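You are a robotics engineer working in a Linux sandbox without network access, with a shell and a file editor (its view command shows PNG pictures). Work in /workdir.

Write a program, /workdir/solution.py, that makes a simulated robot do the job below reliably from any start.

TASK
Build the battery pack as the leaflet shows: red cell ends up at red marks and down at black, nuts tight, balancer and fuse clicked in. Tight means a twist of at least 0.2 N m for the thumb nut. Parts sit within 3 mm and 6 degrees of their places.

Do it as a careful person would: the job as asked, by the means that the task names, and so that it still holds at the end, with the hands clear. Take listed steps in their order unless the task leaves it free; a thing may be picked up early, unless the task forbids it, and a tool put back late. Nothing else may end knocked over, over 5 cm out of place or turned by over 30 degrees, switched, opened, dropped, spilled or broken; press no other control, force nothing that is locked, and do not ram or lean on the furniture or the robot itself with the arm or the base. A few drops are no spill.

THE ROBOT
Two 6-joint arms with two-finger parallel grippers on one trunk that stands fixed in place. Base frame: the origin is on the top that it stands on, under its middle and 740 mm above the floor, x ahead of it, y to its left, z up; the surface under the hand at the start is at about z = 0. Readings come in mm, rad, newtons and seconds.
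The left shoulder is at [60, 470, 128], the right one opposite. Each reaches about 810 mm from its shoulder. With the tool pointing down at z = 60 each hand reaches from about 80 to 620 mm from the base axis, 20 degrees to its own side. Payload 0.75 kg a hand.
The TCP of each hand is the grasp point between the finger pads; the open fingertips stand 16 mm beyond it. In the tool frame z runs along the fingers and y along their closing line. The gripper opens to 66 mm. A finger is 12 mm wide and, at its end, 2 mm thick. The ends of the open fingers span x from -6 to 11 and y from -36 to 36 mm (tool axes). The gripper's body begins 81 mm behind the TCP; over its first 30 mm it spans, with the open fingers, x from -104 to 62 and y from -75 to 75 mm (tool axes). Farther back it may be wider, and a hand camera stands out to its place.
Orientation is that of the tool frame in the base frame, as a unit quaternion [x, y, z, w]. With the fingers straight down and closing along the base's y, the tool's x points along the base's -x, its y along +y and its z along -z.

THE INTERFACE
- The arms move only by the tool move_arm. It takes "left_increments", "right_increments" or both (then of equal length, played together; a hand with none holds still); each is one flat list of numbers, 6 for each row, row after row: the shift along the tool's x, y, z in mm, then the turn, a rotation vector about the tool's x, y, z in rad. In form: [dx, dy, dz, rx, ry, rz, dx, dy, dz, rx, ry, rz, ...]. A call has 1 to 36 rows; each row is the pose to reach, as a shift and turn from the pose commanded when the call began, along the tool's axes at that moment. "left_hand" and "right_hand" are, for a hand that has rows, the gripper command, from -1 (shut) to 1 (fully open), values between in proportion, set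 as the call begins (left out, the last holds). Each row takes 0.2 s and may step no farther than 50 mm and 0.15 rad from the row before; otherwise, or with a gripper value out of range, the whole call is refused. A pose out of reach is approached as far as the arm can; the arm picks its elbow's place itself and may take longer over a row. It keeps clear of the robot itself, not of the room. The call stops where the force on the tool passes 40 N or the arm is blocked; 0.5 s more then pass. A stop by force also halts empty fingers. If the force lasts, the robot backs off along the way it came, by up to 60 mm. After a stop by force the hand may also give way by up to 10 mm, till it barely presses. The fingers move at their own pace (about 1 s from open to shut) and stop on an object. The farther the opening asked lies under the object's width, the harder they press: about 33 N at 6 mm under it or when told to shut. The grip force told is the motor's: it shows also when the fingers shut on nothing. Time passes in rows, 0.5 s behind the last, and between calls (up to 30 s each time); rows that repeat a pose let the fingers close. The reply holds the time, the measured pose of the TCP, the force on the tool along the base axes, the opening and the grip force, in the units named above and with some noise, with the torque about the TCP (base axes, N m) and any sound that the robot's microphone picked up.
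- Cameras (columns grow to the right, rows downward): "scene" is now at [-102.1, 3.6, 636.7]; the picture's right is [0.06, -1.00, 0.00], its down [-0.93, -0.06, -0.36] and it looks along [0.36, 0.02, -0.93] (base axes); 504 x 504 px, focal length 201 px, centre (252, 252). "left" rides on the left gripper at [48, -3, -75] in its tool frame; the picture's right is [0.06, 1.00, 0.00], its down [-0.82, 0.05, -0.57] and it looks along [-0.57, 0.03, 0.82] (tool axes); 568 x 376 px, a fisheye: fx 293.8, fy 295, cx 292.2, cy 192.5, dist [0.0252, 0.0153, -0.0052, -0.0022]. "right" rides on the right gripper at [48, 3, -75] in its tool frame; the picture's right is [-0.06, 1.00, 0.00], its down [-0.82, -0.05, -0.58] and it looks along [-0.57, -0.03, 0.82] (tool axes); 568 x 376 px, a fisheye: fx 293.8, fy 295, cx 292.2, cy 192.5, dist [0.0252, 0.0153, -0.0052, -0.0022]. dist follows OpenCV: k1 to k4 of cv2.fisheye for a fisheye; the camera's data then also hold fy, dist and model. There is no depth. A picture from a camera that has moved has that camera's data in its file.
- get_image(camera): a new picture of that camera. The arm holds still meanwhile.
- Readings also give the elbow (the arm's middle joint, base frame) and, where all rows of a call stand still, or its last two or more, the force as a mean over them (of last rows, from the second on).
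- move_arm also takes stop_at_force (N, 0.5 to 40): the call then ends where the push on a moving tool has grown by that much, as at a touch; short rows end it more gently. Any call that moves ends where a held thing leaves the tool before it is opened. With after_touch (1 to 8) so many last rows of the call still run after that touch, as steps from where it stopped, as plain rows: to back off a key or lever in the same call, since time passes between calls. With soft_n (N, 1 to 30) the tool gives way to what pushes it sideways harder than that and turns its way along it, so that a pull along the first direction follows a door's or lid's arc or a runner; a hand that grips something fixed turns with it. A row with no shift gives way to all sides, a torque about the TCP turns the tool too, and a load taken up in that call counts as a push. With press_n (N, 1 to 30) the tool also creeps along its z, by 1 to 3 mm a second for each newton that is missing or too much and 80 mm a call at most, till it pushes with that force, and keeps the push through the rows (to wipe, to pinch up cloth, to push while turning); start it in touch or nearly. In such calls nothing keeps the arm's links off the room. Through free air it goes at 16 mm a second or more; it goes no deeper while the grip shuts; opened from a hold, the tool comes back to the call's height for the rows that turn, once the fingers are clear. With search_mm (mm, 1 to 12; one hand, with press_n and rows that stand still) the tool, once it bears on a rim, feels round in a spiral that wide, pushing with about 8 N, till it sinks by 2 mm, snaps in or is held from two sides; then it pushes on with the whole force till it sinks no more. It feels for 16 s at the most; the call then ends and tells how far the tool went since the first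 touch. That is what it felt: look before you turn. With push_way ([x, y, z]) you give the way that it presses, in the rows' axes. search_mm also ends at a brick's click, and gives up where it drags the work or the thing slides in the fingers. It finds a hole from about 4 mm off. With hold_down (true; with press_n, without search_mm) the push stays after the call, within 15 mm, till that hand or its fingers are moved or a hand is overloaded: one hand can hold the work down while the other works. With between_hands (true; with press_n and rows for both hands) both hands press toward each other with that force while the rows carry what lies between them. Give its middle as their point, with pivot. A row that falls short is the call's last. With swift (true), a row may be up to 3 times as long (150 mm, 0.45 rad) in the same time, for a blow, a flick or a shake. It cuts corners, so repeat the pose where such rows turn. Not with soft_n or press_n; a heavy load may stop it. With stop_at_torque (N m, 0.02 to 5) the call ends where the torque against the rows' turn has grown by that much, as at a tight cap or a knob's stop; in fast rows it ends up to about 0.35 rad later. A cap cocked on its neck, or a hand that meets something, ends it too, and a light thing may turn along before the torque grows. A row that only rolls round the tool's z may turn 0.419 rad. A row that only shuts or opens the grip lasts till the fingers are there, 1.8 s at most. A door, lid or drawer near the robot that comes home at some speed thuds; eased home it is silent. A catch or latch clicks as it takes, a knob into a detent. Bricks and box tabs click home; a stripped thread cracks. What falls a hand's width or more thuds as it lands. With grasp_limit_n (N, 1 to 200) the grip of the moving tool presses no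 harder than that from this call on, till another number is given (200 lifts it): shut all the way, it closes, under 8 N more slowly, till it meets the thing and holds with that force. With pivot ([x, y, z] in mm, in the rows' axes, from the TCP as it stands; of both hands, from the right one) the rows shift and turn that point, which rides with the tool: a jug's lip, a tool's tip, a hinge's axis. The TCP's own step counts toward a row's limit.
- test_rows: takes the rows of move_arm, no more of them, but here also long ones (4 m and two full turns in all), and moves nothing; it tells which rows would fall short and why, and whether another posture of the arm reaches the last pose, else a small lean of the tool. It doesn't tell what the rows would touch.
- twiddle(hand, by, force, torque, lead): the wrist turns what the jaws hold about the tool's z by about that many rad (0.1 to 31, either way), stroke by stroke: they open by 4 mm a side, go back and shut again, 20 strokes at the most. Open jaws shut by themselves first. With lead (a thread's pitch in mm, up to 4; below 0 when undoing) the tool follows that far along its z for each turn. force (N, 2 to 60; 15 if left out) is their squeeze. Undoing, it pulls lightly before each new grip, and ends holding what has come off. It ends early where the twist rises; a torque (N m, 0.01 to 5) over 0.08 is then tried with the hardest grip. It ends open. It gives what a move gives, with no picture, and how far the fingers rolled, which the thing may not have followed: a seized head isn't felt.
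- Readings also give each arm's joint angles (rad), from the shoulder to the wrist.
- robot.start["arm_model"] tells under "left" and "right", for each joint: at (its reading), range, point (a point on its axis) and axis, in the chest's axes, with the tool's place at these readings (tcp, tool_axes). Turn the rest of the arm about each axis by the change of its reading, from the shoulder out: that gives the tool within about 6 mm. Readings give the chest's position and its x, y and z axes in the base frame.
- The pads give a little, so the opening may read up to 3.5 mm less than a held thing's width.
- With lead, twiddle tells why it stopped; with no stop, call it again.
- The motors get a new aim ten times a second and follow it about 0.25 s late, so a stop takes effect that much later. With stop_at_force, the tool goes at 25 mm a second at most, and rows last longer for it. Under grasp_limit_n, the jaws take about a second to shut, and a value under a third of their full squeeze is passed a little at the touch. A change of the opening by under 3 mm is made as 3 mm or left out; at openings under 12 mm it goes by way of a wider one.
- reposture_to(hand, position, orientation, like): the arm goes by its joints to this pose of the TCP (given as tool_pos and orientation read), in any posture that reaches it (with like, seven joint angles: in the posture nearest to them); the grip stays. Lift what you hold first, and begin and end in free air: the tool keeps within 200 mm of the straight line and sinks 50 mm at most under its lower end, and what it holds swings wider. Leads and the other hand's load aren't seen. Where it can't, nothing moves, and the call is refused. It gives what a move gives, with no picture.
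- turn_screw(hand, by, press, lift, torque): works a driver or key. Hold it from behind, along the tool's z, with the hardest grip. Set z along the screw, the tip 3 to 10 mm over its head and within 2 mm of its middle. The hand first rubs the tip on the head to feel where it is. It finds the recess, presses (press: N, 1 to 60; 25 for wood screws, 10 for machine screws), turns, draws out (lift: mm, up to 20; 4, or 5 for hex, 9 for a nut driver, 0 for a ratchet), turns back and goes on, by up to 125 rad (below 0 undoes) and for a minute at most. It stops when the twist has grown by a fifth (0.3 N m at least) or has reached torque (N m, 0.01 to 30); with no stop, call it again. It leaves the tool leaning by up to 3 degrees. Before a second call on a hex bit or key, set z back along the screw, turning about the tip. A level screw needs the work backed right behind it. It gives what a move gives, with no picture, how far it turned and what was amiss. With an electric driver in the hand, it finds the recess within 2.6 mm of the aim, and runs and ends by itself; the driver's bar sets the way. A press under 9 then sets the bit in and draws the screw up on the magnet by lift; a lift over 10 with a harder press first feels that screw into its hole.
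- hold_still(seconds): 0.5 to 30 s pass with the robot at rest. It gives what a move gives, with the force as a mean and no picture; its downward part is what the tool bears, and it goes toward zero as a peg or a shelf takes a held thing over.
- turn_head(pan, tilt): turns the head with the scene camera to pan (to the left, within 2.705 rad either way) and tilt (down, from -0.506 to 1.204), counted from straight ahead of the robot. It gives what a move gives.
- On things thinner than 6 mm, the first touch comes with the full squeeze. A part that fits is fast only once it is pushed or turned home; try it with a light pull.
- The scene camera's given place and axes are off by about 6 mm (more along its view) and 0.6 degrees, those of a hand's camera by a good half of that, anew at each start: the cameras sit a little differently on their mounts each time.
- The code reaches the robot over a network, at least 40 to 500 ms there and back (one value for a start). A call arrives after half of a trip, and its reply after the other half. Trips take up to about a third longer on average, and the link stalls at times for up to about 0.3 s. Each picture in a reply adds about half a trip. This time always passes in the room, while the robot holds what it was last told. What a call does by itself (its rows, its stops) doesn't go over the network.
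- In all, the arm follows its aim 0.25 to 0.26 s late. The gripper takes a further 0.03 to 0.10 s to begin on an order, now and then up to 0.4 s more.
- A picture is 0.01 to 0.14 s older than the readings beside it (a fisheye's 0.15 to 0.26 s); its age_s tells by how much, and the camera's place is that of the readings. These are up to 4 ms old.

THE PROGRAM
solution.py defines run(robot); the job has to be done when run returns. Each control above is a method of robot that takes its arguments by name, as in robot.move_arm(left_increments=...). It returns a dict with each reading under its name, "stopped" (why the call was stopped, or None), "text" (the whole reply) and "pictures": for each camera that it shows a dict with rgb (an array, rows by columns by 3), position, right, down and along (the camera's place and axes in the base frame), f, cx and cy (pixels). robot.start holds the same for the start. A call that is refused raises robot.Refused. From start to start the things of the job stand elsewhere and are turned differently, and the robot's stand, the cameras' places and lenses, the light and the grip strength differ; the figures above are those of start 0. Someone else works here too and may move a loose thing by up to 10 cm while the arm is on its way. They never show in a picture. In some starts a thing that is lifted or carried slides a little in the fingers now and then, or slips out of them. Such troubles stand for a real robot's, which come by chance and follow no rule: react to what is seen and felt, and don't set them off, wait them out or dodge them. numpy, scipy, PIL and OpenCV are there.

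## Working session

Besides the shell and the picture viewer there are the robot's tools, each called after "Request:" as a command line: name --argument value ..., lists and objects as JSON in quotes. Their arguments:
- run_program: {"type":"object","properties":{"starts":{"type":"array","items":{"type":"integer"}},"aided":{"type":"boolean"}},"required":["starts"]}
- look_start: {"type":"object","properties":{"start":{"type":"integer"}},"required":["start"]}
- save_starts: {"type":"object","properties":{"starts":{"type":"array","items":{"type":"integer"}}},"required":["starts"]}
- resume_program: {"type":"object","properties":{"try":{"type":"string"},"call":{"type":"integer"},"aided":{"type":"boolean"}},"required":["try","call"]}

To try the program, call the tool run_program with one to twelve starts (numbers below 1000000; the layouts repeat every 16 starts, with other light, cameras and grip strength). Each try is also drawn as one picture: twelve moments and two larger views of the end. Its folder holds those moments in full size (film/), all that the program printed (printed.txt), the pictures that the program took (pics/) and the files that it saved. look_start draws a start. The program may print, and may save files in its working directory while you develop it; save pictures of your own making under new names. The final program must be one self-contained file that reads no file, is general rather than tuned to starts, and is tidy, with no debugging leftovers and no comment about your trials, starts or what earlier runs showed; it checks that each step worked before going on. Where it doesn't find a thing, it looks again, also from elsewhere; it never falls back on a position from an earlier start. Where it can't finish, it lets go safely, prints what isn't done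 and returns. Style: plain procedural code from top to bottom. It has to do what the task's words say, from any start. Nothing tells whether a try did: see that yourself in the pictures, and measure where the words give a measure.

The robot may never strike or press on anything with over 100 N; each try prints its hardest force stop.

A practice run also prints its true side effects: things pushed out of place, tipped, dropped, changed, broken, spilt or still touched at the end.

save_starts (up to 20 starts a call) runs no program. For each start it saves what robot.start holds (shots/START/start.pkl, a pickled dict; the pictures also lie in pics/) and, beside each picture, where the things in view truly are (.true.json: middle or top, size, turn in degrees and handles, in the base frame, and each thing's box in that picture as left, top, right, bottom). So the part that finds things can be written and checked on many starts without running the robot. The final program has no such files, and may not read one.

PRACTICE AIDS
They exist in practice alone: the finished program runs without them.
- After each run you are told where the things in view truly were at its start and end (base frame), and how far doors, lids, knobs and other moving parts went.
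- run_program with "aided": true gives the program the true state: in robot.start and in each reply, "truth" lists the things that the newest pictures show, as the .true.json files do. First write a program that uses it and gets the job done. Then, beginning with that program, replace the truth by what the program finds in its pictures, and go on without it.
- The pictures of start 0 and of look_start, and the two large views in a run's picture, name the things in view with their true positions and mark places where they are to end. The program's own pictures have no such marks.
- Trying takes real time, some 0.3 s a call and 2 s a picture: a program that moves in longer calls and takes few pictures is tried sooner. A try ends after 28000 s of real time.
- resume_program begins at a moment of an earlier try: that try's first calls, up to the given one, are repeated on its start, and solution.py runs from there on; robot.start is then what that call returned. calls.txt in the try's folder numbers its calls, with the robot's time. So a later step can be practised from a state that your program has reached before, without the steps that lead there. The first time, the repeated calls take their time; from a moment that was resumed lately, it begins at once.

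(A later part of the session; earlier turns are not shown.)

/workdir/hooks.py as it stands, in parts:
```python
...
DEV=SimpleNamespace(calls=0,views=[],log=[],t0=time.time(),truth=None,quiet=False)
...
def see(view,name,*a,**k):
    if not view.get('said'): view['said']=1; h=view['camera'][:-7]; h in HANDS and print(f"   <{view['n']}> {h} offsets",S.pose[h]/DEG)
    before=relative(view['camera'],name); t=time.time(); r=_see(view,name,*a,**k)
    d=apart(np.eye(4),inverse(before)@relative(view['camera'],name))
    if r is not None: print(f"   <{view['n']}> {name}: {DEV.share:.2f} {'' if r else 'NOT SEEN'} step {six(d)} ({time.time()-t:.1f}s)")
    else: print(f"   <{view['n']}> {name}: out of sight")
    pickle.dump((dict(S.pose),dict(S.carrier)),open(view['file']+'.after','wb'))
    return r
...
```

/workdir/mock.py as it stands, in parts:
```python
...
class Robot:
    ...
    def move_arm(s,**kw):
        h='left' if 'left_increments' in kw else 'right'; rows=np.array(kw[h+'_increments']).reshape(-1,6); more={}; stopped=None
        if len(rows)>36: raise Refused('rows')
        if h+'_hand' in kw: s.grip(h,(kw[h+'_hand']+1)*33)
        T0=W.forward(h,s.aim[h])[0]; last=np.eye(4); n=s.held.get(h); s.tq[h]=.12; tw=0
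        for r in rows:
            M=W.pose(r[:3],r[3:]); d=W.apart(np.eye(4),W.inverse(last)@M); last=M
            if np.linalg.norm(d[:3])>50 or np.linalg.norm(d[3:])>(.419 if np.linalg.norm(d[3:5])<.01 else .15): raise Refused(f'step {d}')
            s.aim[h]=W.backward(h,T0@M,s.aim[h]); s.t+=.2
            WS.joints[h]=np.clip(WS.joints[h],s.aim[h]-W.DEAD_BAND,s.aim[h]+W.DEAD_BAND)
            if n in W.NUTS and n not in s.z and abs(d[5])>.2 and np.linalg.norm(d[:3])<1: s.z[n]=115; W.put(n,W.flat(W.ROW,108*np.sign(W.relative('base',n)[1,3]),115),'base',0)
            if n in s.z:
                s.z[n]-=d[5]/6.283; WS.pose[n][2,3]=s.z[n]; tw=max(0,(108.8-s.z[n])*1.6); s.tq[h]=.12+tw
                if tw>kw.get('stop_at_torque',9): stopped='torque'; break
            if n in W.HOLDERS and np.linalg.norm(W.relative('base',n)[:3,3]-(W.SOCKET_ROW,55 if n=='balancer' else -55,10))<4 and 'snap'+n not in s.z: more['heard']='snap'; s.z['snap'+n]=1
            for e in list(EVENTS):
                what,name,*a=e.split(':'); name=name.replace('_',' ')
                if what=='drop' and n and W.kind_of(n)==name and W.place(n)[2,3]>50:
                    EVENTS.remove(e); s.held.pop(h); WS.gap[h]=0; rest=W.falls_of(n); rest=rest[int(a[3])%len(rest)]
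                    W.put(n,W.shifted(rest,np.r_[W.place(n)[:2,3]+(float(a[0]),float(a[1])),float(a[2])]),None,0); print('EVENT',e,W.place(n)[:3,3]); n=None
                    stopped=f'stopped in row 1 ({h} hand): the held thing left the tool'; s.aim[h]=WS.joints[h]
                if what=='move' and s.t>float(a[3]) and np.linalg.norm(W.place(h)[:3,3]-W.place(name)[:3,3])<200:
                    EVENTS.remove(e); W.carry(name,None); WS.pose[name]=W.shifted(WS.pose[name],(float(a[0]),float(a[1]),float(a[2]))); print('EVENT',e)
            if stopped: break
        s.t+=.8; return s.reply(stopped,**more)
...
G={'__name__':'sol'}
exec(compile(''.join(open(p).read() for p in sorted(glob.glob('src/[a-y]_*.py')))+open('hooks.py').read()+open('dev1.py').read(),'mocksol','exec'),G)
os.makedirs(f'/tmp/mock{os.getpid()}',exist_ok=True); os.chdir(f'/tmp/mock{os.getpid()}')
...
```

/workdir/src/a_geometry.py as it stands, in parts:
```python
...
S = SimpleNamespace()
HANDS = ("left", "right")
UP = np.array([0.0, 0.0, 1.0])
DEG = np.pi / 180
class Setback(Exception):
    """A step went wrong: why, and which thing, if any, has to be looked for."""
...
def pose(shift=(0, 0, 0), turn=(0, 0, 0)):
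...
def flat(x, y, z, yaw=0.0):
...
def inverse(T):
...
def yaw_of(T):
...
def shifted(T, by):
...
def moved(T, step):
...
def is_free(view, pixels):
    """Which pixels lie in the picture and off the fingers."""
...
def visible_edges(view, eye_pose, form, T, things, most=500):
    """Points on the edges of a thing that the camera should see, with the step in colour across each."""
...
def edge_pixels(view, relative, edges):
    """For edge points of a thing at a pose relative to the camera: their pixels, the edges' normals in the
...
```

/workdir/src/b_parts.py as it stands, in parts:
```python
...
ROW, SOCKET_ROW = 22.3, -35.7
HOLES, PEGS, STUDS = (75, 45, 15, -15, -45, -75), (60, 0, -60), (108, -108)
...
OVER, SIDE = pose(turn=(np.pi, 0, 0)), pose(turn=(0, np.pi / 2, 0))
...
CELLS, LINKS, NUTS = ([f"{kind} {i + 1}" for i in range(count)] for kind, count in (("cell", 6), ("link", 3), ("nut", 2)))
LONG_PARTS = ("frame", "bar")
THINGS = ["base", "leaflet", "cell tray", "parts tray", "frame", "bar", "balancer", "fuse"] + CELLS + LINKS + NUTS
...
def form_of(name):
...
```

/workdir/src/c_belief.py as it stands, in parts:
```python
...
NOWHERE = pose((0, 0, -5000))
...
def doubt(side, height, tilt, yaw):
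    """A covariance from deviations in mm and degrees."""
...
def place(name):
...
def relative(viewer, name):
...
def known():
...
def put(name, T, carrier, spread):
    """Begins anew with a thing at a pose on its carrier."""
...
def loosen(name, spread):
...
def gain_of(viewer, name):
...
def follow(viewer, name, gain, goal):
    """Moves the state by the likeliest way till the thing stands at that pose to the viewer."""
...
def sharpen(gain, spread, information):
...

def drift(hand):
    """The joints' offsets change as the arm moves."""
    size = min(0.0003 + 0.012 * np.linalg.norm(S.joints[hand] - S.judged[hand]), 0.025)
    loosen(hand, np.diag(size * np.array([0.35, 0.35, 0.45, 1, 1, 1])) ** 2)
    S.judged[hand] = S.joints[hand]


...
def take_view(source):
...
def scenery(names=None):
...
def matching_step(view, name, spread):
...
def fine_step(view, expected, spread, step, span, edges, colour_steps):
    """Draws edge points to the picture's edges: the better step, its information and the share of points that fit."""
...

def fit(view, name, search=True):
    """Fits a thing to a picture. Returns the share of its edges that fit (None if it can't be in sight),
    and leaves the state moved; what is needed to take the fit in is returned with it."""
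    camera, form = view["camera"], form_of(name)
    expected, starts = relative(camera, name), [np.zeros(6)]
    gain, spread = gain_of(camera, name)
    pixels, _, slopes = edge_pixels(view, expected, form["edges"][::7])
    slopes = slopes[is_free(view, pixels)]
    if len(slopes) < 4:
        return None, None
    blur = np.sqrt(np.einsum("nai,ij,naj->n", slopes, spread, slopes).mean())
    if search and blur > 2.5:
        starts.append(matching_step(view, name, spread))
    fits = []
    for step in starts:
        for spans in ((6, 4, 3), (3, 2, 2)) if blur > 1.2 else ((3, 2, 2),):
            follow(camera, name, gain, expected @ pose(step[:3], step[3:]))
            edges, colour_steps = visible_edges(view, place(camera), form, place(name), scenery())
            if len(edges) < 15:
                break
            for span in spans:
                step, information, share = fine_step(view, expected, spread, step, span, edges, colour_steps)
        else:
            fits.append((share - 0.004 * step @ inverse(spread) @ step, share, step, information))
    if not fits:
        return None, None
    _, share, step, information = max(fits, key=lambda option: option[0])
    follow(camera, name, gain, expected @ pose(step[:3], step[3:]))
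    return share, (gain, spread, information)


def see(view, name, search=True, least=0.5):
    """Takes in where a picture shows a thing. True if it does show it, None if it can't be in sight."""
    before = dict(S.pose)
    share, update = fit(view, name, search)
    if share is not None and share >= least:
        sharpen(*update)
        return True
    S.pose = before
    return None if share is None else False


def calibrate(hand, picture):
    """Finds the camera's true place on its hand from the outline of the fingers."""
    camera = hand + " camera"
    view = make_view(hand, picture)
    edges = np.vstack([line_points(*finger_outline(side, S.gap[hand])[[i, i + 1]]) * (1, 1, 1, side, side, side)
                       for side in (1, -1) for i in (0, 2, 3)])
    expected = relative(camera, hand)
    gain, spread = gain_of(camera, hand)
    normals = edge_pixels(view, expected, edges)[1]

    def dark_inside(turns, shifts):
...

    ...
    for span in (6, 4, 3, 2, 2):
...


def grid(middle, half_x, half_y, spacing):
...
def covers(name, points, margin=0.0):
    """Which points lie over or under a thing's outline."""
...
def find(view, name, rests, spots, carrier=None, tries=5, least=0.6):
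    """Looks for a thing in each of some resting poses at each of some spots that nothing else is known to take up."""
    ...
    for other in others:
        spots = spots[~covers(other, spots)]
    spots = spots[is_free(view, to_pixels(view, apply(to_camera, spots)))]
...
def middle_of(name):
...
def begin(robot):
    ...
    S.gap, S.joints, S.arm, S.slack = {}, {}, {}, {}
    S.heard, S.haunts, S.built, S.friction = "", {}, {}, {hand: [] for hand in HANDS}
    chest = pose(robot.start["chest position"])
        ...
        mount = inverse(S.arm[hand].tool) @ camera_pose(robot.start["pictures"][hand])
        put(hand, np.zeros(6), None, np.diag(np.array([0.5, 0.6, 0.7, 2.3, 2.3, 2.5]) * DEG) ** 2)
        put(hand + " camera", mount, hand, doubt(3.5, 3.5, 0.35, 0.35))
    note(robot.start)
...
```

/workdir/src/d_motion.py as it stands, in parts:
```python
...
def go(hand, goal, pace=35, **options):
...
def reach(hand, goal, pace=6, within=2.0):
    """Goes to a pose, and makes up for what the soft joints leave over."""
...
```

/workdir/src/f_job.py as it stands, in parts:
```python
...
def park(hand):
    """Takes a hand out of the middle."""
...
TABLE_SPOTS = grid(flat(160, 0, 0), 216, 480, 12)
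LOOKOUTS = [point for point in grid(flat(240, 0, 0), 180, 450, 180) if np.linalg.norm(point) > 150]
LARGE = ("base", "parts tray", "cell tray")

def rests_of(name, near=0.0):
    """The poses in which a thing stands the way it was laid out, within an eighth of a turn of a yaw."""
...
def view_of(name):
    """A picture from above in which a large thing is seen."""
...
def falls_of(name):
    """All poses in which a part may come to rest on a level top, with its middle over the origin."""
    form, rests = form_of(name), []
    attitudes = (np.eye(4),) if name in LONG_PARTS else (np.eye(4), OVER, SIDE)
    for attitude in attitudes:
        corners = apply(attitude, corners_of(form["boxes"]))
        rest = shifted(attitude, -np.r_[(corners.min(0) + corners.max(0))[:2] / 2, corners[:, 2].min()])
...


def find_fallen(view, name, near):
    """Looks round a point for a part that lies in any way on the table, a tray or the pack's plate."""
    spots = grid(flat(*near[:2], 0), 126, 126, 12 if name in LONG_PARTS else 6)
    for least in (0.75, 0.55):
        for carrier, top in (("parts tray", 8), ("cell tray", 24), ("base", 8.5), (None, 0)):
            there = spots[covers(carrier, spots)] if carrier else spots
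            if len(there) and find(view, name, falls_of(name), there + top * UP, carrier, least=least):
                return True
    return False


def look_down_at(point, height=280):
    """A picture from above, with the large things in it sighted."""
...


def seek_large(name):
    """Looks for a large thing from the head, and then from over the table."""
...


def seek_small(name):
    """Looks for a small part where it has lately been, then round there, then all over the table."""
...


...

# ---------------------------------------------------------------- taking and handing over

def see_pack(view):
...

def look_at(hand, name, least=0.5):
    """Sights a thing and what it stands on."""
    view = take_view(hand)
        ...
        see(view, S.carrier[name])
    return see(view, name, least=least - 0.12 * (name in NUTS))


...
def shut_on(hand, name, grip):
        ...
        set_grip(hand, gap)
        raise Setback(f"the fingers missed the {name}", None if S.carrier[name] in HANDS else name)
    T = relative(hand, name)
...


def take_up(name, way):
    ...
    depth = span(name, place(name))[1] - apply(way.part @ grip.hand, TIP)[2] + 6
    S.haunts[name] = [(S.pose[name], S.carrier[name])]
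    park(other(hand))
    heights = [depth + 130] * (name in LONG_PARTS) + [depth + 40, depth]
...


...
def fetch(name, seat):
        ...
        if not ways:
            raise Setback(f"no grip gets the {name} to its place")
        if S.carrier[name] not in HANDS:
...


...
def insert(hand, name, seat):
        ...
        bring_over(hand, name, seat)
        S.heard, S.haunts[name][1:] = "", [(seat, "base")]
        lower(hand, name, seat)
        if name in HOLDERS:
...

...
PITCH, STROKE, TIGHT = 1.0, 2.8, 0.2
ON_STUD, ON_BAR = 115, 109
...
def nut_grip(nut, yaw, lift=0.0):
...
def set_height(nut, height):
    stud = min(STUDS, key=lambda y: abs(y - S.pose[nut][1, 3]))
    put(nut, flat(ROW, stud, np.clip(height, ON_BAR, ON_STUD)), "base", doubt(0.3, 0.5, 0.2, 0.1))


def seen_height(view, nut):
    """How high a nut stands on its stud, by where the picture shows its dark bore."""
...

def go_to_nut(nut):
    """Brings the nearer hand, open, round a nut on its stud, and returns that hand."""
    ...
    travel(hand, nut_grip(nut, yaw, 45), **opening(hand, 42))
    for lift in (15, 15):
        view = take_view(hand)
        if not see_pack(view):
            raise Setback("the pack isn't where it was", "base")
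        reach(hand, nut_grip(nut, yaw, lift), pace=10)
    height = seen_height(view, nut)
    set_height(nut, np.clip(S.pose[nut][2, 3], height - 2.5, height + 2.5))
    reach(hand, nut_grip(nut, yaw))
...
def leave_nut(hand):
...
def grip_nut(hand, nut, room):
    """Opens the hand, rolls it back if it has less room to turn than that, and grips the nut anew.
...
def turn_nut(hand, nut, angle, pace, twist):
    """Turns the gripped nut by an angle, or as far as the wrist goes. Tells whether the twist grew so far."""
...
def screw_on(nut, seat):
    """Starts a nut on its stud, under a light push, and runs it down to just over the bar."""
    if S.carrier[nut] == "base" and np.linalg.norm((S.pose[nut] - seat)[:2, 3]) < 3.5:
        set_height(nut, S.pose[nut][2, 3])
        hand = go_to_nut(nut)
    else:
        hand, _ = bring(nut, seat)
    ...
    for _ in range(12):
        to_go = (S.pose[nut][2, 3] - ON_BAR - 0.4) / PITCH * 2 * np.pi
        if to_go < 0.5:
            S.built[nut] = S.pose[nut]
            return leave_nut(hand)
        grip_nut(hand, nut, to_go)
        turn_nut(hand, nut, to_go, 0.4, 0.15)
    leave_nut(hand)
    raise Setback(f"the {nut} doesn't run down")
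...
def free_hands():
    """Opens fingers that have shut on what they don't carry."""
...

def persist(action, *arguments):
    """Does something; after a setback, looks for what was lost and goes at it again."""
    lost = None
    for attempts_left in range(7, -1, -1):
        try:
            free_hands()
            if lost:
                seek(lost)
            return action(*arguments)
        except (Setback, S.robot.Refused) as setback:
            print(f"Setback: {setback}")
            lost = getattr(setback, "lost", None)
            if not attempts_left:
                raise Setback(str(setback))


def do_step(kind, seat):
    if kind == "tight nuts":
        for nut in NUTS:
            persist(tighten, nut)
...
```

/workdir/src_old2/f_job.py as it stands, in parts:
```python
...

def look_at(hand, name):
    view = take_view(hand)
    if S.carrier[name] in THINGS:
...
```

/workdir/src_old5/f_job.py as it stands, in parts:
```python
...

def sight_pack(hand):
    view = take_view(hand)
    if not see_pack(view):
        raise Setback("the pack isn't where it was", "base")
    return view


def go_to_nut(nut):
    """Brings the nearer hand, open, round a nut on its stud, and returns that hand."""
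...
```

```bash
cd /workdir; python3 - <<'EOF'
def rep(a,b,n=1):
    global s
    assert s.count(a)==n,(a,s.count(a))
    s=s.replace(a,b)
p='src/c_belief.py'; s=open(p).read()
a=s.index('def fit('); b=s.index('def calibrate(')
s=s[:a]+'''def fit(view, name, search=True):
    """Fits a thing to a picture: the share of its edges that fit (None if it can't be in sight),
    the step from its expected pose, and that step's information."""
    camera, form, before = view["camera"], form_of(name), S.pose
    expected, starts, fits = relative(camera, name), [np.zeros(6)], [(-np.inf, None, None, None)]
    gain, spread = gain_of(camera, name)
    pixels, _, slopes = edge_pixels(view, expected, form["edges"][::7])
    slopes = slopes[is_free(view, pixels)]
    if len(slopes) < 4:
        return None, None, None
    blur = np.sqrt(np.einsum("nai,ij,naj->n", slopes, spread, slopes).mean())
    if search and blur > 2.5:
        starts.append(matching_step(view, name, spread))
    for step in starts:
        for spans in ((6, 4, 3), (3, 2, 2)) if blur > 1.2 else ((3, 2, 2),):
            follow(camera, name, gain, expected @ pose(step[:3], step[3:]))
            edges, colour_steps = visible_edges(view, place(camera), form, place(name), scenery())
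            if len(edges) < 15:
                break
            for span in spans:
                step, information, share = fine_step(view, expected, spread, step, span, edges, colour_steps)
        else:
            fits.append((share - 0.004 * step @ inverse(spread) @ step, share, step, information))
    S.pose = before
    return max(fits, key=lambda option: option[0])[1:]


def see(view, name, search=True, least=0.5):
    """Takes in where a picture shows a thing, and tells whether it does show it.
    A loose thing that is far from where it was expected has been moved."""
    camera = view["camera"]
    share, step, information = fit(view, name, search)
    if share is None or share < least:
        return False
    if S.carrier[name] not in HANDS + ("base",) and step @ inverse(gain_of(camera, name)[1]) @ step > 16:
        loosen(name, doubt(20, 0, 0, 8))
    gain, spread = gain_of(camera, name)
    follow(camera, name, gain, relative(camera, name) @ pose(step[:3], step[3:]))
    sharpen(gain, spread, information)
    return True


'''+s[b:]
rep("spots = spots[~covers(other, spots)]","spots = spots[~covers(other, spots) | (spots[:, 2] > middle_of(other)[2])]")
rep('''def drift(hand):''','''def forget_offsets(hand):
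    put(hand, np.zeros(6), None, np.diag(np.array([0.5, 0.6, 0.7, 2.3, 2.3, 2.5]) * DEG) ** 2)


def drift(hand):''')
rep('''        put(hand, np.zeros(6), None, np.diag(np.array([0.5, 0.6, 0.7, 2.3, 2.3, 2.5]) * DEG) ** 2)
        put(hand + " camera"''','''        forget_offsets(hand)
        put(hand + " camera"''')
rep('''S.heard, S.haunts, S.built, S.friction = "", {}, {}, {hand: [] for hand in HANDS}''','''S.heard, S.setbacks, S.built = "", 0, {}
    S.haunts, S.friction = {name: {} for name in THINGS}, {hand: [] for hand in HANDS}''')
open(p,'w').write(s)

p='src/f_job.py'; s=open(p).read()
a=s.index('def find_fallen('); b=s.index('def look_down_at(')
s=s[:a]+'''def find_fallen(view, name, near):
    """Looks round a point for a part that lies in any way on a level top."""
    spots = grid(flat(*near[:2], 0), 126, 126, 6)
    for least in (0.75, 0.55):
        for carrier, top in (("bar", 10), ("frame", 10), ("cell tray", 24), ("base", 8.5), ("parts tray", 8), (None, 0)):
            there = spots[covers(carrier, spots)] if carrier else spots
            if len(there) and find(view, name, falls_of(name), there + (place(carrier)[2, 3] + top) * UP, carrier, least=least):
                return True
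    return False


'''+s[b:]
rep('''    attitudes = (np.eye(4),) if name in LONG_PARTS else (np.eye(4), OVER, SIDE)
    for attitude in attitudes:
''','''    for attitude in (np.eye(4), OVER, SIDE):
''')
a=s.index('def seek_small('); b=s.index('# ---------------------------------------------------------------- taking')
s=s[:a]+'''def is_at(name, carrier, T):
    """Looks whether a part has a pose on a carrier, which may itself have been moved."""
    point = (place(carrier) @ T)[:3, 3]
    view = look_down_at(point, point[2] + 220)
    if carrier in LARGE and not see(view, carrier):
        seek(carrier)
        view_of(carrier)
        point = (place(carrier) @ T)[:3, 3]
        view = look_down_at(point, point[2] + 220)
    put(name, T, carrier, doubt(3, 0.5, 2, 5))
    return see(view, name, least=0.45 if name in NUTS else 0.55)


def seek_small(name):
    """Looks for a small part where it has lately been, then round there, then all over the table.
    What is found counts only if a second picture shows it too."""
    last = middle_of(name if name in known() else "parts tray")
    haunts, S.haunts[name] = S.haunts[name], {}
    for carrier, T in haunts.items():
        if np.linalg.norm(((place(carrier) @ T)[:3, 3] - last)[:2]) < 80:
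            if is_at(name, carrier, T):
                return True
            last = middle_of(name)
    for point in [last] + sorted(LOOKOUTS, key=lambda point: np.linalg.norm(point - last)):
        put(name, NOWHERE, None, 0)
        if find_fallen(look_down_at(point, 290), name, point) and is_at(name, S.carrier[name], S.pose[name]):
            return True
    put(name, NOWHERE, None, 0)
    S.haunts[name] = haunts
    return any(is_at(name, *haunt) for haunt in haunts.items())


def seek(name):
    """Looks for a thing that isn't where it was thought to be."""
    if not (seek_large if name in LARGE + LONG_PARTS else seek_small)(name):
        raise Setback(f"the {name} isn't found")


'''+s[b:]
rep('''def look_at(hand, name, least=0.5):
    """Sights a thing and what it stands on."""''','''def look_at(hand, name):
    """Sights a thing and what it stands on. After setbacks, a poorer sight of it will do."""''')
rep('least=least - 0.12 * (name in NUTS))','least=(0.38 if name in NUTS else 0.5) - 0.03 * S.setbacks)')
rep('''raise Setback(f"the fingers missed the {name}", None if S.carrier[name] in HANDS else name)''','''raise Setback(f"the fingers missed the {name}", name)''')
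rep('''    S.haunts[name] = [(S.pose[name], S.carrier[name])]
''','''    S.haunts[name][S.carrier[name]] = S.pose[name]
''',2)
rep('''        S.heard, S.haunts[name][1:] = "", [(seat, "base")]
''','''        S.heard, S.haunts[name]["base"] = "", seat
''')
rep('''raise Setback(f"no grip gets the {name} to its place")''','''raise Setback(f"no grip gets the {name} to its place", name)''')
rep('''    stud = min(STUDS, key=lambda y: abs(y - S.pose[nut][1, 3]))
    put(nut, flat(ROW, stud, np.clip(height, ON_BAR, ON_STUD)), "base", doubt(0.3, 0.5, 0.2, 0.1))
''','''    put(nut, flat(*S.pose[nut][:2, 3], np.clip(height, ON_BAR, ON_STUD)), "base", doubt(0.3, 0.5, 0.2, 0.1))
''')
rep('''    if S.carrier[nut] == "base" and np.linalg.norm((S.pose[nut] - seat)[:2, 3]) < 3.5:
        set_height(nut, S.pose[nut][2, 3])
        hand = go_to_nut(nut)
''','''    off = (relative("base", nut) - seat)[:3, 3]
    if S.carrier[nut] not in HANDS and np.linalg.norm(off) < 12:
        put(nut, shifted(seat, min(off[2], 0) * UP), "base", 0)
        hand = go_to_nut(nut)
''')
rep('''    set_height(nut, S.pose[nut][2, 3])
    hand = go_to_nut(nut)
    tight =''','''    put(nut, S.built[nut], "base", 0)
    hand = go_to_nut(nut)
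    tight =''')
a=s.index('def persist('); b=s.index('def do_step(')
s=s[:a]+'''def persist(action, *arguments):
    """Does something; after a setback, looks for what was lost and goes at it again.
    Repeated setbacks may come from wrongly judged joints, so those are then judged anew."""
    lost = None
    for S.setbacks in range(8):
        try:
            free_hands()
            for hand in HANDS if S.setbacks in (2, 5) else ():
                forget_offsets(hand)
            if lost and S.carrier[lost] not in HANDS:
                seek(lost)
            return action(*arguments)
        except (Setback, S.robot.Refused) as setback:
            print(f"Setback: {setback}")
            why, lost = str(setback), getattr(setback, "lost", None)
    raise Setback(why)


'''+s[b:]
open(p,'w').write(s)
EOF
grep -n "is None\|is False" src/*.py; grep -n "see(" src/*.py | head -40
```

```text
src/c_belief.py:21:    if name is None:
src/c_belief.py:241:    if share is None or share < least:
src/c_belief.py:316:    if best[1] is None:
src/e_plan.py:80:        lowest = min(lowest, span(name, T @ S.pose[name] if part is None else part)[0])
src/f_job.py:291:    return apply(inverse(place("base")) @ (place(name) if T is None else T), corners) - apply(seat, corners)
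src/c_belief.py:236:def see(view, name, search=True, least=0.5):
src/c_belief.py:320:    return see(view, name, search=False, least=0)
src/f_job.py:60:        see(view, cell)
src/f_job.py:69:        if see(view, name, least=0.6):
src/f_job.py:90:        see(view, name)
src/f_job.py:96:        see(view, name)
src/f_job.py:131:            see(view, name)
src/f_job.py:150:    if carrier in LARGE and not see(view, carrier):
src/f_job.py:156:    return see(view, name, least=0.45 if name in NUTS else 0.55)
src/f_job.py:187:    return any([see(view, part) for part in ("base", "frame", "bar") if part == "base" or part in S.built])
src/f_job.py:196:        see(view, S.carrier[name])
src/f_job.py:197:    return see(view, name, least=(0.38 if name in NUTS else 0.5) - 0.03 * S.setbacks)
src/f_job.py:245:    see(take_view(giver), name)
src/f_job.py:249:            if not see(take_view(taker), name, least=0.4) and back:
src/f_job.py:336:    if not see(view, name, least=0.55):
src/f_job.py:338:        see(view, name, least=0.4)
src/f_job.py:625:    return [name for name in ("bar", "balancer", "fuse") if not (see(view, name) and is_seated(name, S.built[name]))]
```

```bash
cd /workdir; python3 - <<'EOF'
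def rep(a,b,n=1):
    global s
    assert s.count(a)==n,(a,s.count(a))
    s=s.replace(a,b)
p='src/f_job.py'; s=open(p).read()
a=s.index('def seek_large('); b=s.index('# ---------------------------------------------------------------- taking')
s=s[:a]+'''def is_at(name, carrier, T):
    """Looks whether a part has a pose on a carrier, which may itself have been moved."""
    point = (place(carrier) @ T)[:3, 3]
    view = look_down_at(point, point[2] + 220)
    if carrier in LARGE and not see(view, carrier):
        seek(carrier)
        view_of(carrier)
        point = (place(carrier) @ T)[:3, 3]
        view = look_down_at(point, point[2] + 220)
    put(name, T, carrier, doubt(3, 0.5, 2, 5))
    if not see(view, name, least=0.45 if name in NUTS else 0.55):
        put(name, NOWHERE, None, 0)
    return name in known()


def seek_large(name, last):
    """Looks for a large thing from the head, and then from over the table."""
    rests = rests_of(name, yaw_of(last))
    for hand in HANDS:
        park(hand)
    if find(take_view("scene"), name, rests, TABLE_SPOTS, least=0.5):
        return True
    rests += rests_of(name, yaw_of(last) + np.pi / 2)
    return any(find(look_down_at(point, 340), name, rests, TABLE_SPOTS, least=0.75) for point in lookouts(last))


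def seek_small(name, last):
    """Looks for a small part from over the table. What is found counts only if a second picture shows it too."""
    put(name, NOWHERE, None, 0)
    return any(find_fallen(look_down_at(point, 290), name, point) and is_at(name, S.carrier[name], S.pose[name])
               for point in lookouts(last))


def seek(name):
    """Looks for a thing that isn't where it was thought to be, and first where it has lately been."""
    last, haunts = place(name if name in known() else "parts tray"), S.haunts[name]
    near = [(carrier, T) for carrier, T in haunts.items()
            if name not in known() or np.linalg.norm((place(carrier) @ T - last)[:2, 3]) < 80]
    S.haunts[name] = {}
    if not (any(is_at(name, *haunt) for haunt in near) or (seek_large if name in LARGE + LONG_PARTS else seek_small)(name, last)):
        S.haunts[name] = haunts
        raise Setback(f"the {name} isn't found")
    if name in LONG_PARTS:
        loosen(name, doubt(0, 5, 2, 0))


'''+s[b:]
rep('''LOOKOUTS = [point for point in grid(flat(240, 0, 0), 180, 450, 180) if np.linalg.norm(point) > 150]
''','')
rep('''def look_down_at(''','''def lookouts(last):
    """Points to look down at: where a thing was last, and from there on all over the table."""
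    points = [point for point in grid(flat(240, 0, 0), 180, 450, 180) if np.linalg.norm(point) > 150]
    return sorted(points + [last[:3, 3] * (1, 1, 0)], key=lambda point: np.linalg.norm((point - last[:3, 3])[:2]))


def look_down_at(''')
rep('def look_down_at(point, height=280):','def look_down_at(point, height):')
rep('''    for lift in (15, 15):
        view = take_view(hand)
        if not see_pack(view):
            raise Setback("the pack isn't where it was", "base")
        reach(hand, nut_grip(nut, yaw, lift), pace=10)
    height = seen_height(view, nut)
''','''    sight_pack(hand)
    go(hand, nut_grip(nut, yaw, 15), pace=10)
    height = seen_height(sight_pack(hand), nut)
''')
rep('''def go_to_nut(nut):''','''def sight_pack(hand):
    view = take_view(hand)
    if not see_pack(view):
        raise Setback("the pack isn't where it was", "base")
    return view


def go_to_nut(nut):''')
rep('''        to_go = (S.pose[nut][2, 3] - ON_BAR - 0.4) / PITCH * 2 * np.pi
        if to_go < 0.5:
            S.built[nut] = S.pose[nut]
            return leave_nut(hand)
        grip_nut(hand, nut, to_go)
        turn_nut(hand, nut, to_go, 0.4, 0.15)
''','''        to_go = max(0.1, (S.pose[nut][2, 3] - ON_BAR - 0.4) / PITCH * 2 * np.pi)
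        grip_nut(hand, nut, to_go)
        stopped = turn_nut(hand, nut, to_go, 0.4, 0.15)
        if S.pose[nut][2, 3] < ON_BAR + (3 if stopped else 0.5):
            S.built[nut] = S.pose[nut]
            return leave_nut(hand)
''')
open(p,'w').write(s)
p='hooks.py'; s=open(p).read()
rep("if r is not None: print(","if DEV.share is not None: print(")
open(p,'w').write(s)
p='mock.py'; s=open(p).read()
rep("""            if n in W.HOLDERS and np.linalg.norm(W.relative('base',n)[:3,3]-(W.SOCKET_ROW,55 if n=='balancer' else -55,10))<4 and 'snap'+n not in s.z: more['heard']='snap'; s.z['snap'+n]=1
""","""            if 'press_n' in kw and n in W.HOLDERS and np.linalg.norm(W.relative('base',n)[:3,3]-(W.SOCKET_ROW,55 if n=='balancer' else -55,14))<4: more['heard']='snap'; stopped='sank'
""")
rep("s.z[n]=115;","s.z[n]=115; WS.joints[h]=WS.joints[h].copy();")
open(p,'w').write(s)
EOF
cat > mq.sh <<'EOF'
export OMP_NUM_THREADS=1
( LAST=10 python3 -u mock.py 4 7 drop:link:20:10:8:25 drop:link:-120:40:0:47 move:parts_tray:60:-70:0:230 > /tmp/q2.txt 2>&1
python3 -u mock.py 5 14 drop:balancer:-30:10:8:45 drop:fuse:-20:-30:8:50 > /tmp/q3.txt 2>&1 
LAST=1 python3 -u mock.py 3 0 drop:cell:-110:-20:0:5 > /tmp/q1.txt 2>&1 ) &
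LAST=8 python3 -u mock.py 6 6 move:frame:-40:70:0:0 move:base:30:-60:0:40 > /tmp/q4.txt 2>&1
LAST=14 python3 -u mock.py 7 11 drop:nut:10:20:8:1 > /tmp/q5.txt 2>&1
wait
EOF
time bash mq.sh; grep -E "EVENT|FIND.*True|Setback|Stopped|Error|^\{|built" /tmp/q[1-5].txt | cut -c1-200
```

```text
/tmp/q1.txt:   <4> FIND bar True [  27.7 -195.9   -0. ] (2.4s)
/tmp/q1.txt:   <4> FIND parts tray True [ 235.7 -244.5    0. ] (2.9s)
/tmp/q1.txt:   <4> FIND base True [165.4 106.6  -0. ] (4.5s)
/tmp/q1.txt:   <4> FIND cell tray True [226.1 372.   -0. ] (3.5s)
/tmp/q1.txt:   <4> FIND frame True [ 46.6 226.6   0. ] (2.5s)
/tmp/q1.txt:   <4> FIND leaflet True [384.3  72.5  -0.2] (0.7s)
/tmp/q1.txt:   <6> FIND link 1 True [ 200.6 -254.7    8.1] (0.6s)
/tmp/q1.txt:   <6> FIND link 2 True [ 177.3 -186.6    8. ] (1.4s)
/tmp/q1.txt:   <6> FIND link 3 True [ 224.9 -322.7    8.1] (0.6s)
/tmp/q1.txt:   <6> FIND nut 1 True [ 300.4 -267.5    8.2] (0.7s)
/tmp/q1.txt:   <6> FIND nut 2 True [ 282.7 -321.4    8.1] (0.5s)
/tmp/q1.txt:EVENT drop:cell:-110:-20:0:5 [ 59.9 277.8  10.4]
/tmp/q1.txt:Setback: the cell 1 slipped out
/tmp/q1.txt:   <30> FIND cell 1 True [ 58.6 276.3  19.6] (1.1s)
/tmp/q1.txt:KeyError: 'bar'
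/tmp/q1.txt:{'frame': [-130.0, 108.0, 0.0], 'bar': [-117.0, -316.0, 0.0], 'balancer': [105.0, -258.0, 10.0], 'fuse': [131.0, -316.0, 10.0], 'cell 1': [61.0, 268.0, 5.0], 'cell 2': [6.0, 321.0, 75.0], 
/tmp/q2.txt:EVENT drop:link:20:10:8:25 [ 143.6 -203.9   22.1]
/tmp/q2.txt:Setback: the link 1 slipped out
/tmp/q2.txt:Setback: the link 1 isn't where it was
/tmp/q2.txt:Setback: the link 1 isn't where it was
/tmp/q2.txt:Setback: the link 1 isn't where it was
/tmp/q2.txt:Setback: the link 1 isn't where it was
/tmp/q2.txt:EVENT drop:link:-120:40:0:47 [  25.4 -170.9    7.9]
/tmp/q2.txt:Setback: the link 1 slipped out
/tmp/q2.txt:   <47> FIND link 1 True [ 217.  -174.8   22.3] (4.2s)
/tmp/q2.txt:   <51> FIND link 1 True [  23.5 -164.1   -0.3] (6.5s)
/tmp/q2.txt:   <55> FIND link 1 True [ 227.3 -189.8   22.2] (5.0s)
/tmp/q2.txt:   <59> FIND link 1 True [ 224.6 -190.    22.2] (2.1s)
/tmp/q2.txt:Setback: the link 1 isn't where it was
/tmp/q2.txt:Setback: no grip gets the link 1 to its place
/tmp/q2.txt:Stopped: no grip gets the link 1 to its place. Not done: link, link, link
/tmp/q2.txt:{'frame': [22.0, 0.0, 72.0], 'bar': [-142.0, -271.0, 0.0], 'balancer': [50.0, -194.0, 10.0], 'fuse': [80.0, -249.0, 10.0], 'cell 1': [22.0, -45.0, 15.0], 'cell 2': [22.0, -15.0, 85.0], 'ce
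/tmp/q3.txt:EVENT drop:balancer:-30:10:8:45 [ 258.  -190.8   14.8]
/tmp/q3.txt:Setback: the balancer slipped out
/tmp/q3.txt:{'frame': [22.0, 0.0, 72.0], 'bar': [22.0, 0.0, 99.0], 'balancer': [30.0, -212.0, 15.0], 'fuse': [64.0, -271.0, 10.0], 'cell 1': [22.0, 15.0, 15.0], 'cell 2': [22.0, -15.0, 85.0], 'cell 3'
/tmp/q4.txt:EVENT move:frame:-40:70:0:0
/tmp/q4.txt:EVENT move:base:30:-60:0:40
/tmp/q4.txt:   <52> FIND base True [228.1  35.8  -0. ] (6.9s)
/tmp/q4.txt:Setback: the base can't be made out
/tmp/q4.txt:   <56> FIND base True [227.9  35.9  -0. ] (6.8s)
/tmp/q4.txt:   <60> FIND base True [228.1  36.    0. ] (7.1s)
/tmp/q4.txt:Setback: the base can't be made out
/tmp/q4.txt:   <64> FIND base True [228.1  35.9  -0. ] (7.0s)
/tmp/q4.txt:   <68> FIND base True [227.9  35.8  -0. ] (6.4s)
/tmp/q4.txt:Setback: the base can't be made out
/tmp/q4.txt:   <91> FIND base True [233.1  34.9   0.1] (10.4s)
/tmp/q4.txt:   <96> FIND base True [233.1  35.   -0. ] (5.7s)
/tmp/q4.txt:Setback: the base can't be made out
/tmp/q4.txt:   <100> FIND base True [233.1  34.9  -0. ] (5.8s)
/tmp/q4.txt:   <104> FIND base True [233.2  35.    0. ] (5.6s)
/tmp/q4.txt:Setback: the base can't be made out
/tmp/q4.txt:   <108> FIND base True [233.2  35.   -0. ] (5.5s)
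/tmp/q4.txt:   <112> FIND base True [233.2  35.1  -0. ] (5.0s)
/tmp/q4.txt:Setback: the base can't be made out
/tmp/q4.txt:   <116> FIND base True [233.1  35.    0. ] (5.3s)
/tmp/q4.txt:   <120> FIND base True [233.1  35.   -0. ] (4.6s)
/tmp/q4.txt:Setback: the base can't be made out
/tmp/q4.txt:   <124> FIND base True [233.2  34.9   0. ] (4.6s)
/tmp/q4.txt:   <128> FIND base True [233.1  35.1  -0. ] (4.5s)
/tmp/q4.txt:Setback: the base can't be made out
/tmp/q4.txt:Stopped: the base can't be made out. Not done: the last look
/tmp/q4.txt:{'frame': [-11.0, 59.0, 70.0], 'bar': [-155.0, -280.0, 0.0], 'balancer': [5.0, -172.0, 10.0], 'fuse': [18.0, -233.0, 10.0], 'cell 1': [22.0, 15.0, 15.0], 'cell 2': [22.0, -15.0, 85.0], 'ce
/tmp/q5.txt:EVENT drop:nut:10:20:8:1 [ 248.1 -278.9   22.1]
/tmp/q5.txt:Setback: the nut 1 slipped out
/tmp/q5.txt:KeyError: 'balancer'
/tmp/q5.txt:{'frame': [22.0, 0.0, 72.0], 'bar': [22.0, 0.0, 99.0], 'balancer': [-20.0, -228.0, 10.0], 'fuse': [-43.0, -286.0, 10.0], 'cell 1': [22.0, -45.0, 15.0], 'cell 2': [22.0, -15.0, 85.0], 'cell
real	6m51.655s
user	11m42.643s
sys	0m15.461s
```

```bash
cd /workdir; F='offsets|out of sight|^ *$'; grep -vE "$F" /tmp/q2.txt | cut -c1-130 | head -120; echo ....; grep -vE "$F" /tmp/q3.txt | cut -c1-130 | tail -42
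```

```text
--- 0 link
   [1] move l r15  t=3.8 p=[229.9, 379.8, 200.0] F=[0, 0, 0] gap=66.0  
   [2] move r r28 {'right_hand': -0.030303030303030276} t=10.2 p=[123.0, -214.1, 84.5] F=[0, 0, 0] gap=32.0  
   <3> parts tray: 1.00  step [ 2.  -1.9 -2.6 -0.6 -0.5  2.6] (0.4s)
   <3> link 1: 1.00  step [-0.  -0.2  0.2 -0.   0.   0.1] (0.3s)
   [4] move r r4  t=12.8 p=[122.2, -217.5, 42.2] F=[0, 0, 0] gap=32.0  
   <5> parts tray: 0.98  step [-0.1 -0.2  0.1  0.  -0.1 -0. ] (0.4s)
   <5> link 1: 1.00  step [ 0.   0.  -0.1 -0.  -0.  -0.1] (0.0s)
   [6] move r r2  t=15.0 p=[122.2, -218.0, 41.6] F=[0, 0, 0] gap=32.0  
   [7] move r r4  t=16.6 p=[122.2, -218.1, 25.9] F=[0, 0, 0] gap=32.0  
   [8] move r r2 {'right_hand': -1.0} t=17.8 p=[122.2, -218.1, 25.9] F=[0, 0, 0] gap=15.0  
   [9] move r r5  t=19.6 p=[122.3, -217.8, 50.7] F=[0, 0, 0] gap=15.0  
EVENT drop:link:20:10:8:25 [ 143.6 -203.9   22.1]
   [10] move r r20  t=20.6 p=[122.6, -217.5, 82.6] F=[0, 0, 0] gap=0 stopped in row 1 (right hand): the held thing left the tool 
Setback: the link 1 slipped out
   [11] move r r25 {'right_hand': 1.0} t=26.4 p=[147.6, -218.1, 144.3] F=[0, 0, 0] gap=66.0  
   <12> parts tray: 0.99  step [-0.2 -0.5 -0.3  0.1 -0.1 -0. ] (0.4s)
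   <12> parts tray: 0.99  step [-0. -0. -0.  0. -0. -0.] (0.1s)
   <12> link 1: 0.61  step [22.2  4.1  0.2 -0.   0.7 24.6] (0.3s)
   [13] move r r29 {'right_hand': -0.030303030303030276} t=34.0 p=[141.9, -207.1, 81.5] F=[0, 0, 0] gap=32.0  
   <14> parts tray: 1.00  step [-0.1  0.4 -0.1  0.   0.1  0. ] (0.5s)
   <14> link 1: 0.47 NOT SEEN step [-0.  0. -0. -0.  0.  0.] (0.0s)
Setback: the link 1 isn't where it was
   [15] move r r29 {'right_hand': 1.0} t=41.6 p=[166.9, -206.5, 142.9] F=[0, 0, 0] gap=66.0  
   <16> parts tray: 0.99  step [ 1.3 -2.2 -3.6  0.1 -0.   2.4] (0.4s)
   <16> parts tray: 0.99  step [ 0. -0.  0.  0. -0. -0.] (0.1s)
   <16> link 1: 0.70  step [-0.1 -2.2  0.3 -0.2  0.8  3. ] (0.3s)
   [17] move r r30 {'right_hand': -0.030303030303030276} t=49.4 p=[143.8, -208.3, 82.0] F=[0, 0, 0] gap=32.0  
   <18> parts tray: 1.00  step [-0.3  0.3  0.1 -0.  -0.1  0. ] (0.4s)
   <18> link 1: 0.48  step [-0.1 -0.   0.1 -0.1  0.5 -0.3] (0.0s)
   [19] move r r4  t=52.0 p=[143.5, -208.6, 42.5] F=[0, 0, 0] gap=32.0  
   <20> parts tray: 0.98  step [-0.1 -0.1  0.   0.  -0.  -0. ] (0.5s)
   <20> link 1: 0.36 NOT SEEN step [-0. -0.  0. -0.  0. -0.] (0.1s)
Setback: the link 1 isn't where it was
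   [21] move r r30 {'right_hand': 1.0} t=59.8 p=[167.2, -210.9, 139.8] F=[0, 0, 0] gap=66.0  
   <22> parts tray: 0.99  step [ 0.3 -0.2  0.  -0.1 -0.   0. ] (0.5s)
   <22> parts tray: 0.99  step [ 0.  0.  0. -0.  0.  0.] (0.1s)
   <22> link 1: 0.65  step [-0.1  0.2  0.1  0.   0.4 -0.5] (0.4s)
   [23] move r r29 {'right_hand': -0.030303030303030276} t=67.4 p=[143.3, -208.0, 82.0] F=[0, 0, 0] gap=32.0  
   <24> parts tray: 1.00  step [-0.2  0.1  0.   0.  -0.1 -0. ] (0.4s)
   <24> link 1: 0.52  step [-0.1 -0.   0.   0.4  0.5 -0. ] (0.0s)
   [25] move r r4  t=70.0 p=[143.1, -208.5, 42.4] F=[0, 0, 0] gap=32.0  
   <26> parts tray: 0.97  step [ 0.  -0.1 -0.   0.   0.  -0. ] (0.4s)
   <26> link 1: 0.35 NOT SEEN step [ 0.  0. -0.  0. -0.  0.] (0.1s)
Setback: the link 1 isn't where it was
   [27] move r r30 {'right_hand': 1.0} t=77.8 p=[166.9, -210.7, 139.9] F=[0, 0, 0] gap=66.0  
   <28> parts tray: 0.99  step [ 0.  -0.1 -0.   0.  -0.   0. ] (0.5s)
   <28> parts tray: 0.99  step [-0. -0.  0.  0. -0. -0.] (0.1s)
   <28> link 1: 0.65  step [ 0.1 -0.   0.1  0.  -0.1  0. ] (0.5s)
   [29] move r r29 {'right_hand': -0.030303030303030276} t=85.4 p=[143.4, -208.3, 82.1] F=[0, 0, 0] gap=32.0  
   <30> parts tray: 1.00  step [ 0.1  0.2 -0.1 -0.   0.1  0. ] (0.4s)
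   <30> link 1: 0.50  step [-0.1 -0.  -0.   0.4  0.4 -0.2] (0.1s)
   [31] move r r4  t=88.0 p=[143.2, -208.5, 42.4] F=[0, 0, 0] gap=32.0  
   <32> parts tray: 0.98  step [-0.1  0.   0.1 -0.  -0.   0. ] (0.4s)
   <32> link 1: 0.36 NOT SEEN step [-0.  0.  0. -0.  0.  0.] (0.0s)
Setback: the link 1 isn't where it was
   [33] move r r31 {'right_hand': 1.0} t=96.0 p=[168.1, -208.2, 143.5] F=[0, 0, 0] gap=66.0  
   <34> parts tray: 0.99  step [ 1.2 -2.2 -3.6  0.1 -0.   2.4] (0.5s)
   <34> parts tray: 0.99  step [-0. -0. -0.  0. -0. -0.] (0.1s)
   <34> link 1: 0.67  step [-0.1  2.1  0.1 -0.1  0.5 -0. ] (0.4s)
   [35] move r r29 {'right_hand': -0.030303030303030276} t=103.6 p=[142.1, -206.5, 82.3] F=[0, 0, 0] gap=32.0  
   <36> parts tray: 1.00  step [-0.1  0.3  0.1  0.  -0.1  0. ] (0.4s)
   <36> link 1: 0.53  step [-0.1 -0.   0.1  0.4  0.5 -0.1] (0.1s)
   [37] move r r4  t=106.2 p=[141.6, -207.0, 42.8] F=[0, 0, 0] gap=32.0  
   <38> parts tray: 0.98  step [-0.1 -0.1  0.1 -0.   0.  -0. ] (0.4s)
   <38> link 1: 0.38  step [-0.1 -0.  -0.1  0.2  0.2  0. ] (0.1s)
   [39] move r r2  t=108.4 p=[141.5, -207.4, 42.4] F=[0, 0, 0] gap=32.0  
   [40] move r r4  t=110.0 p=[141.6, -207.2, 26.6] F=[0, 0, 0] gap=32.0  
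   [41] move r r2 {'right_hand': -1.0} t=111.2 p=[141.6, -207.2, 26.6] F=[0, 0, 0] gap=15.5  
   [42] move r r5  t=113.0 p=[141.8, -206.9, 51.4] F=[0, 0, 0] gap=15.5  
EVENT drop:link:-120:40:0:47 [  25.4 -170.9    7.9]
   [43] move r r22  t=114.0 p=[142.0, -206.6, 83.2] F=[0, 0, 0] gap=0 stopped in row 1 (right hand): the held thing left the tool 
Setback: the link 1 slipped out
   [44] move r r29 {'right_hand': 1.0} t=120.6 p=[167.2, -208.6, 145.1] F=[0, 0, 0] gap=66.0  
   <45> parts tray: 0.98  step [ 0.2 -0.2 -0.1 -0.   0.  -0. ] (0.5s)
   <45> parts tray: 0.98  step [ 0. -0.  0.  0.  0.  0.] (0.1s)
   <45> link 1: 0.00 NOT SEEN step [-0.  0.  0. -0.  0.  0.] (0.4s)
   [46] move r r8 {'right_hand': 1.0} t=124.0 p=[166.1, -208.7, 201.0] F=[0, 0, 0] gap=66.0  
   <47> parts tray: 0.98  step [ 0.1  0.1  0.   0.   0.  -0. ] (0.1s)
   <47> FIND link 1 False [    0.     0. -5000.] (0.0s)
   <47> FIND link 1 False [    0.     0. -5000.] (2.3s)
   <47> FIND link 1 False [    0.     0. -5000.] (2.6s)
   <47> link 1: 1.00  step [-2.4  1.3 -0.   0.   0.   3.4] (0.1s)
   <47> FIND link 1 True [ 217.  -174.8   22.3] (4.2s)
   [48] move r r9 {'right_hand': 1.0} t=127.6 p=[240.5, -179.9, 153.4] F=[0, 0, 0] gap=66.0  
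   <49> base: 0.97  step [-0.6 -0.4  0.3  0.1 -0.2  0.1] (1.2s)
   <49> parts tray: 0.99  step [-0.3  0.2 -0.2  0.   0.  -0. ] (0.1s)
   <49> parts tray: 0.99  step [-0.  0. -0. -0. -0. -0.] (0.1s)
   <49> link 1: 0.00 NOT SEEN step [ 0.  0.  0. -0.  0.  0.] (0.4s)
   [50] move r r12 {'right_hand': 1.0} t=131.8 p=[84.2, -275.1, 200.9] F=[0, 0, 0] gap=66.0  
   <51> parts tray: 0.80  step [ 0.1 -0.2  0.  -0.  -0.  -0. ] (0.6s)
   <51> FIND link 1 False [    0.     0. -5000.] (3.2s)
   <51> FIND link 1 False [    0.     0. -5000.] (4.2s)
   <51> FIND link 1 False [    0.     0. -5000.] (6.9s)
   <51> FIND link 1 False [    0.     0. -5000.] (3.3s)
   <51> FIND link 1 False [    0.     0. -5000.] (4.1s)
   <51> link 1: 0.57  step [ 2.2  1.4  0.1 -0.  -0.  -2.6] (0.1s)
   <51> FIND link 1 True [  23.5 -164.1   -0.3] (6.5s)
   [52] move r r12 {'right_hand': 1.0} t=136.0 p=[47.8, -170.1, 130.7] F=[0, 0, 0] gap=66.0  
   <53> parts tray: 0.65  step [ 0.  -0.2  0.  -0.1 -0.  -0. ] (0.6s)
   <53> link 1: 0.40 NOT SEEN step [-0.  0.  0. -0.  0. -0.] (0.5s)
   [54] move r r22 {'right_hand': 1.0} t=142.2 p=[263.0, -274.7, 201.1] F=[0, 0, 0] gap=66.0  
   <55> parts tray: 1.00  step [0.  0.5 0.2 0.1 0.1 0.1] (0.6s)
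   <55> link 1: 1.00  step [-0.1 -2.4  0.  -0.  -0.  -1.6] (0.1s)
   <55> FIND link 1 True [ 227.3 -189.8   22.2] (5.0s)
   [56] move r r10 {'right_hand': 1.0} t=146.0 p=[250.4, -194.7, 153.2] F=[0, 0, 0] gap=66.0  
   <57> base: 1.00  step [-0.1 -0.1 -0.3 -0.  -0.1  0. ] (1.2s)
   <57> parts tray: 1.00  step [-0.1  0.   0.1  0.   0.  -0. ] (0.1s)
   <57> parts tray: 1.00  step [-0. -0.  0.  0. -0. -0.] (0.1s)
   <57> link 1: 0.00 NOT SEEN step [ 0. -0. -0.  0. -0.  0.] (0.5s)
   [58] move r r11 {'right_hand': 1.0} t=150.0 p=[263.3, -94.0, 200.9] F=[0, 0, 0] gap=66.0  
   <59> base: 1.00  step [ 0.1 -0.1  0.6  0.   0.  -0. ] (1.1s)
   <59> parts tray: 0.99  step [ 0.2  0.1 -0.4  0.  -0.   0. ] (0.1s)
   <59> FIND link 1 False [    0.     0. -5000.] (3.2s)
   <59> FIND link 1 False [    0.     0. -5000.] (4.6s)
   <59> link 1: 0.90  step [  1.4  -0.   -0.    0.    0.  -12.9] (0.1s)
   <59> FIND link 1 True [ 224.6 -190.    22.2] (2.1s)
   [60] move r r11 {'right_hand': 1.0} t=154.0 p=[247.5, -194.9, 153.7] F=[0, 0, 0] gap=66.0  
   <61> base: 0.99  step [-0.1 -0.  -0.   0.   0.  -0. ] (1.1s)
   <61> parts tray: 1.00  step [-0.1 -0.   0.1 -0.   0.  -0. ] (0.1s)
....
--- 0 balancer
   [1] move l r15  t=3.8 p=[230.0, 380.0, 200.0] F=[0, 0, 0] gap=66.0  
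   [2] move r r23 {'right_hand': -0.09090909090909094} t=9.2 p=[292.7, -179.7, 111.3] F=[0, 0, 0] gap=30.0  
   <3> parts tray: 1.00  step [ 9.9 -4.6  0.7 -1.4 -2.1 -0.8] (0.5s)
   <3> balancer: 1.00  step [ 0.1 -0.   0.  -0.   0.1 -0.1] (0.4s)
   [4] move r r4  t=11.8 p=[299.9, -182.2, 71.4] F=[0, 0, 0] gap=30.0  
   <5> parts tray: 0.82  step [-0.   0.  -0.1  0.   0.  -0. ] (0.1s)
   <5> balancer: 1.00  step [ 0.   0.1 -0.1  0.  -0.   0. ] (0.1s)
   [6] move r r2  t=14.0 p=[299.9, -182.2, 71.4] F=[0, 0, 0] gap=30.0  
   [7] move r r5  t=15.8 p=[299.9, -181.8, 52.1] F=[0, 0, 0] gap=30.0  
   [8] move r r2 {'right_hand': -1.0} t=17.0 p=[299.9, -181.8, 52.1] F=[0, 0, 0] gap=12.8  
   [9] move r r5  t=18.8 p=[300.1, -182.0, 77.1] F=[0, 0, 0] gap=12.8  
EVENT drop:balancer:-30:10:8:45 [ 258.  -190.8   14.8]
   [10] move r r36  t=19.8 p=[300.4, -182.3, 108.9] F=[0, 0, 0] gap=0 stopped in row 1 (right hand): the held thing left the tool 
Setback: the balancer slipped out
   [11] move r r24 {'right_hand': 1.0} t=25.4 p=[325.9, -191.6, 145.0] F=[0, 0, 0] gap=66.0  
   <12> base: 0.98  step [-0.6  0.9 -0.8 -0.2 -0.1  0. ] (0.9s)
   <12> parts tray: 0.86  step [-0.2 -0.   0.   0.2  0.1 -0. ] (0.5s)
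   <12> parts tray: 0.86  step [-0.  -0.   0.1  0.   0.   0. ] (0.1s)
   <12> balancer: 0.07 NOT SEEN step [-0.  0.  0. -0.  0.  0.] (0.4s)
   [13] move r r8 {'right_hand': 1.0} t=28.8 p=[324.5, -187.7, 202.8] F=[0, 0, 0] gap=66.0  
   <14> base: 0.78  step [ 0.4  0.1  0.3  0.   0.  -0.1] (0.5s)
   <14> parts tray: 0.93  step [ 0.1 -0.1  0.1 -0.  -0.   0.1] (0.1s)
Traceback (most recent call last):
  File "mocksol", line 1805, in run
  File "mocksol", line 1833, in body
  File "mocksol", line 1742, in run
  File "mocksol", line 1818, in do_step
  File "mocksol", line 1714, in do_step
  File "mocksol", line 1701, in persist
  File "mocksol", line 1281, in seek
  File "mocksol", line 1271, in seek_small
  File "mocksol", line 1271, in <genexpr>
  File "mocksol", line 1222, in find_fallen
  File "mocksol", line 1830, in find
  File "mocksol", line 672, in find
  File "mocksol", line 231, in is_free
cv2.error: OpenCV(4.12.0) /io/opencv/modules/imgproc/src/imgwarp.cpp:1703: error: (-215:Assertion failed) !_map1.empty() in functi
real 12 calls 14
{'frame': [22.0, 0.0, 72.0], 'bar': [22.0, 0.0, 99.0], 'balancer': [30.0, -212.0, 15.0], 'fuse': [64.0, -271.0, 10.0], 'cell 1': [
```

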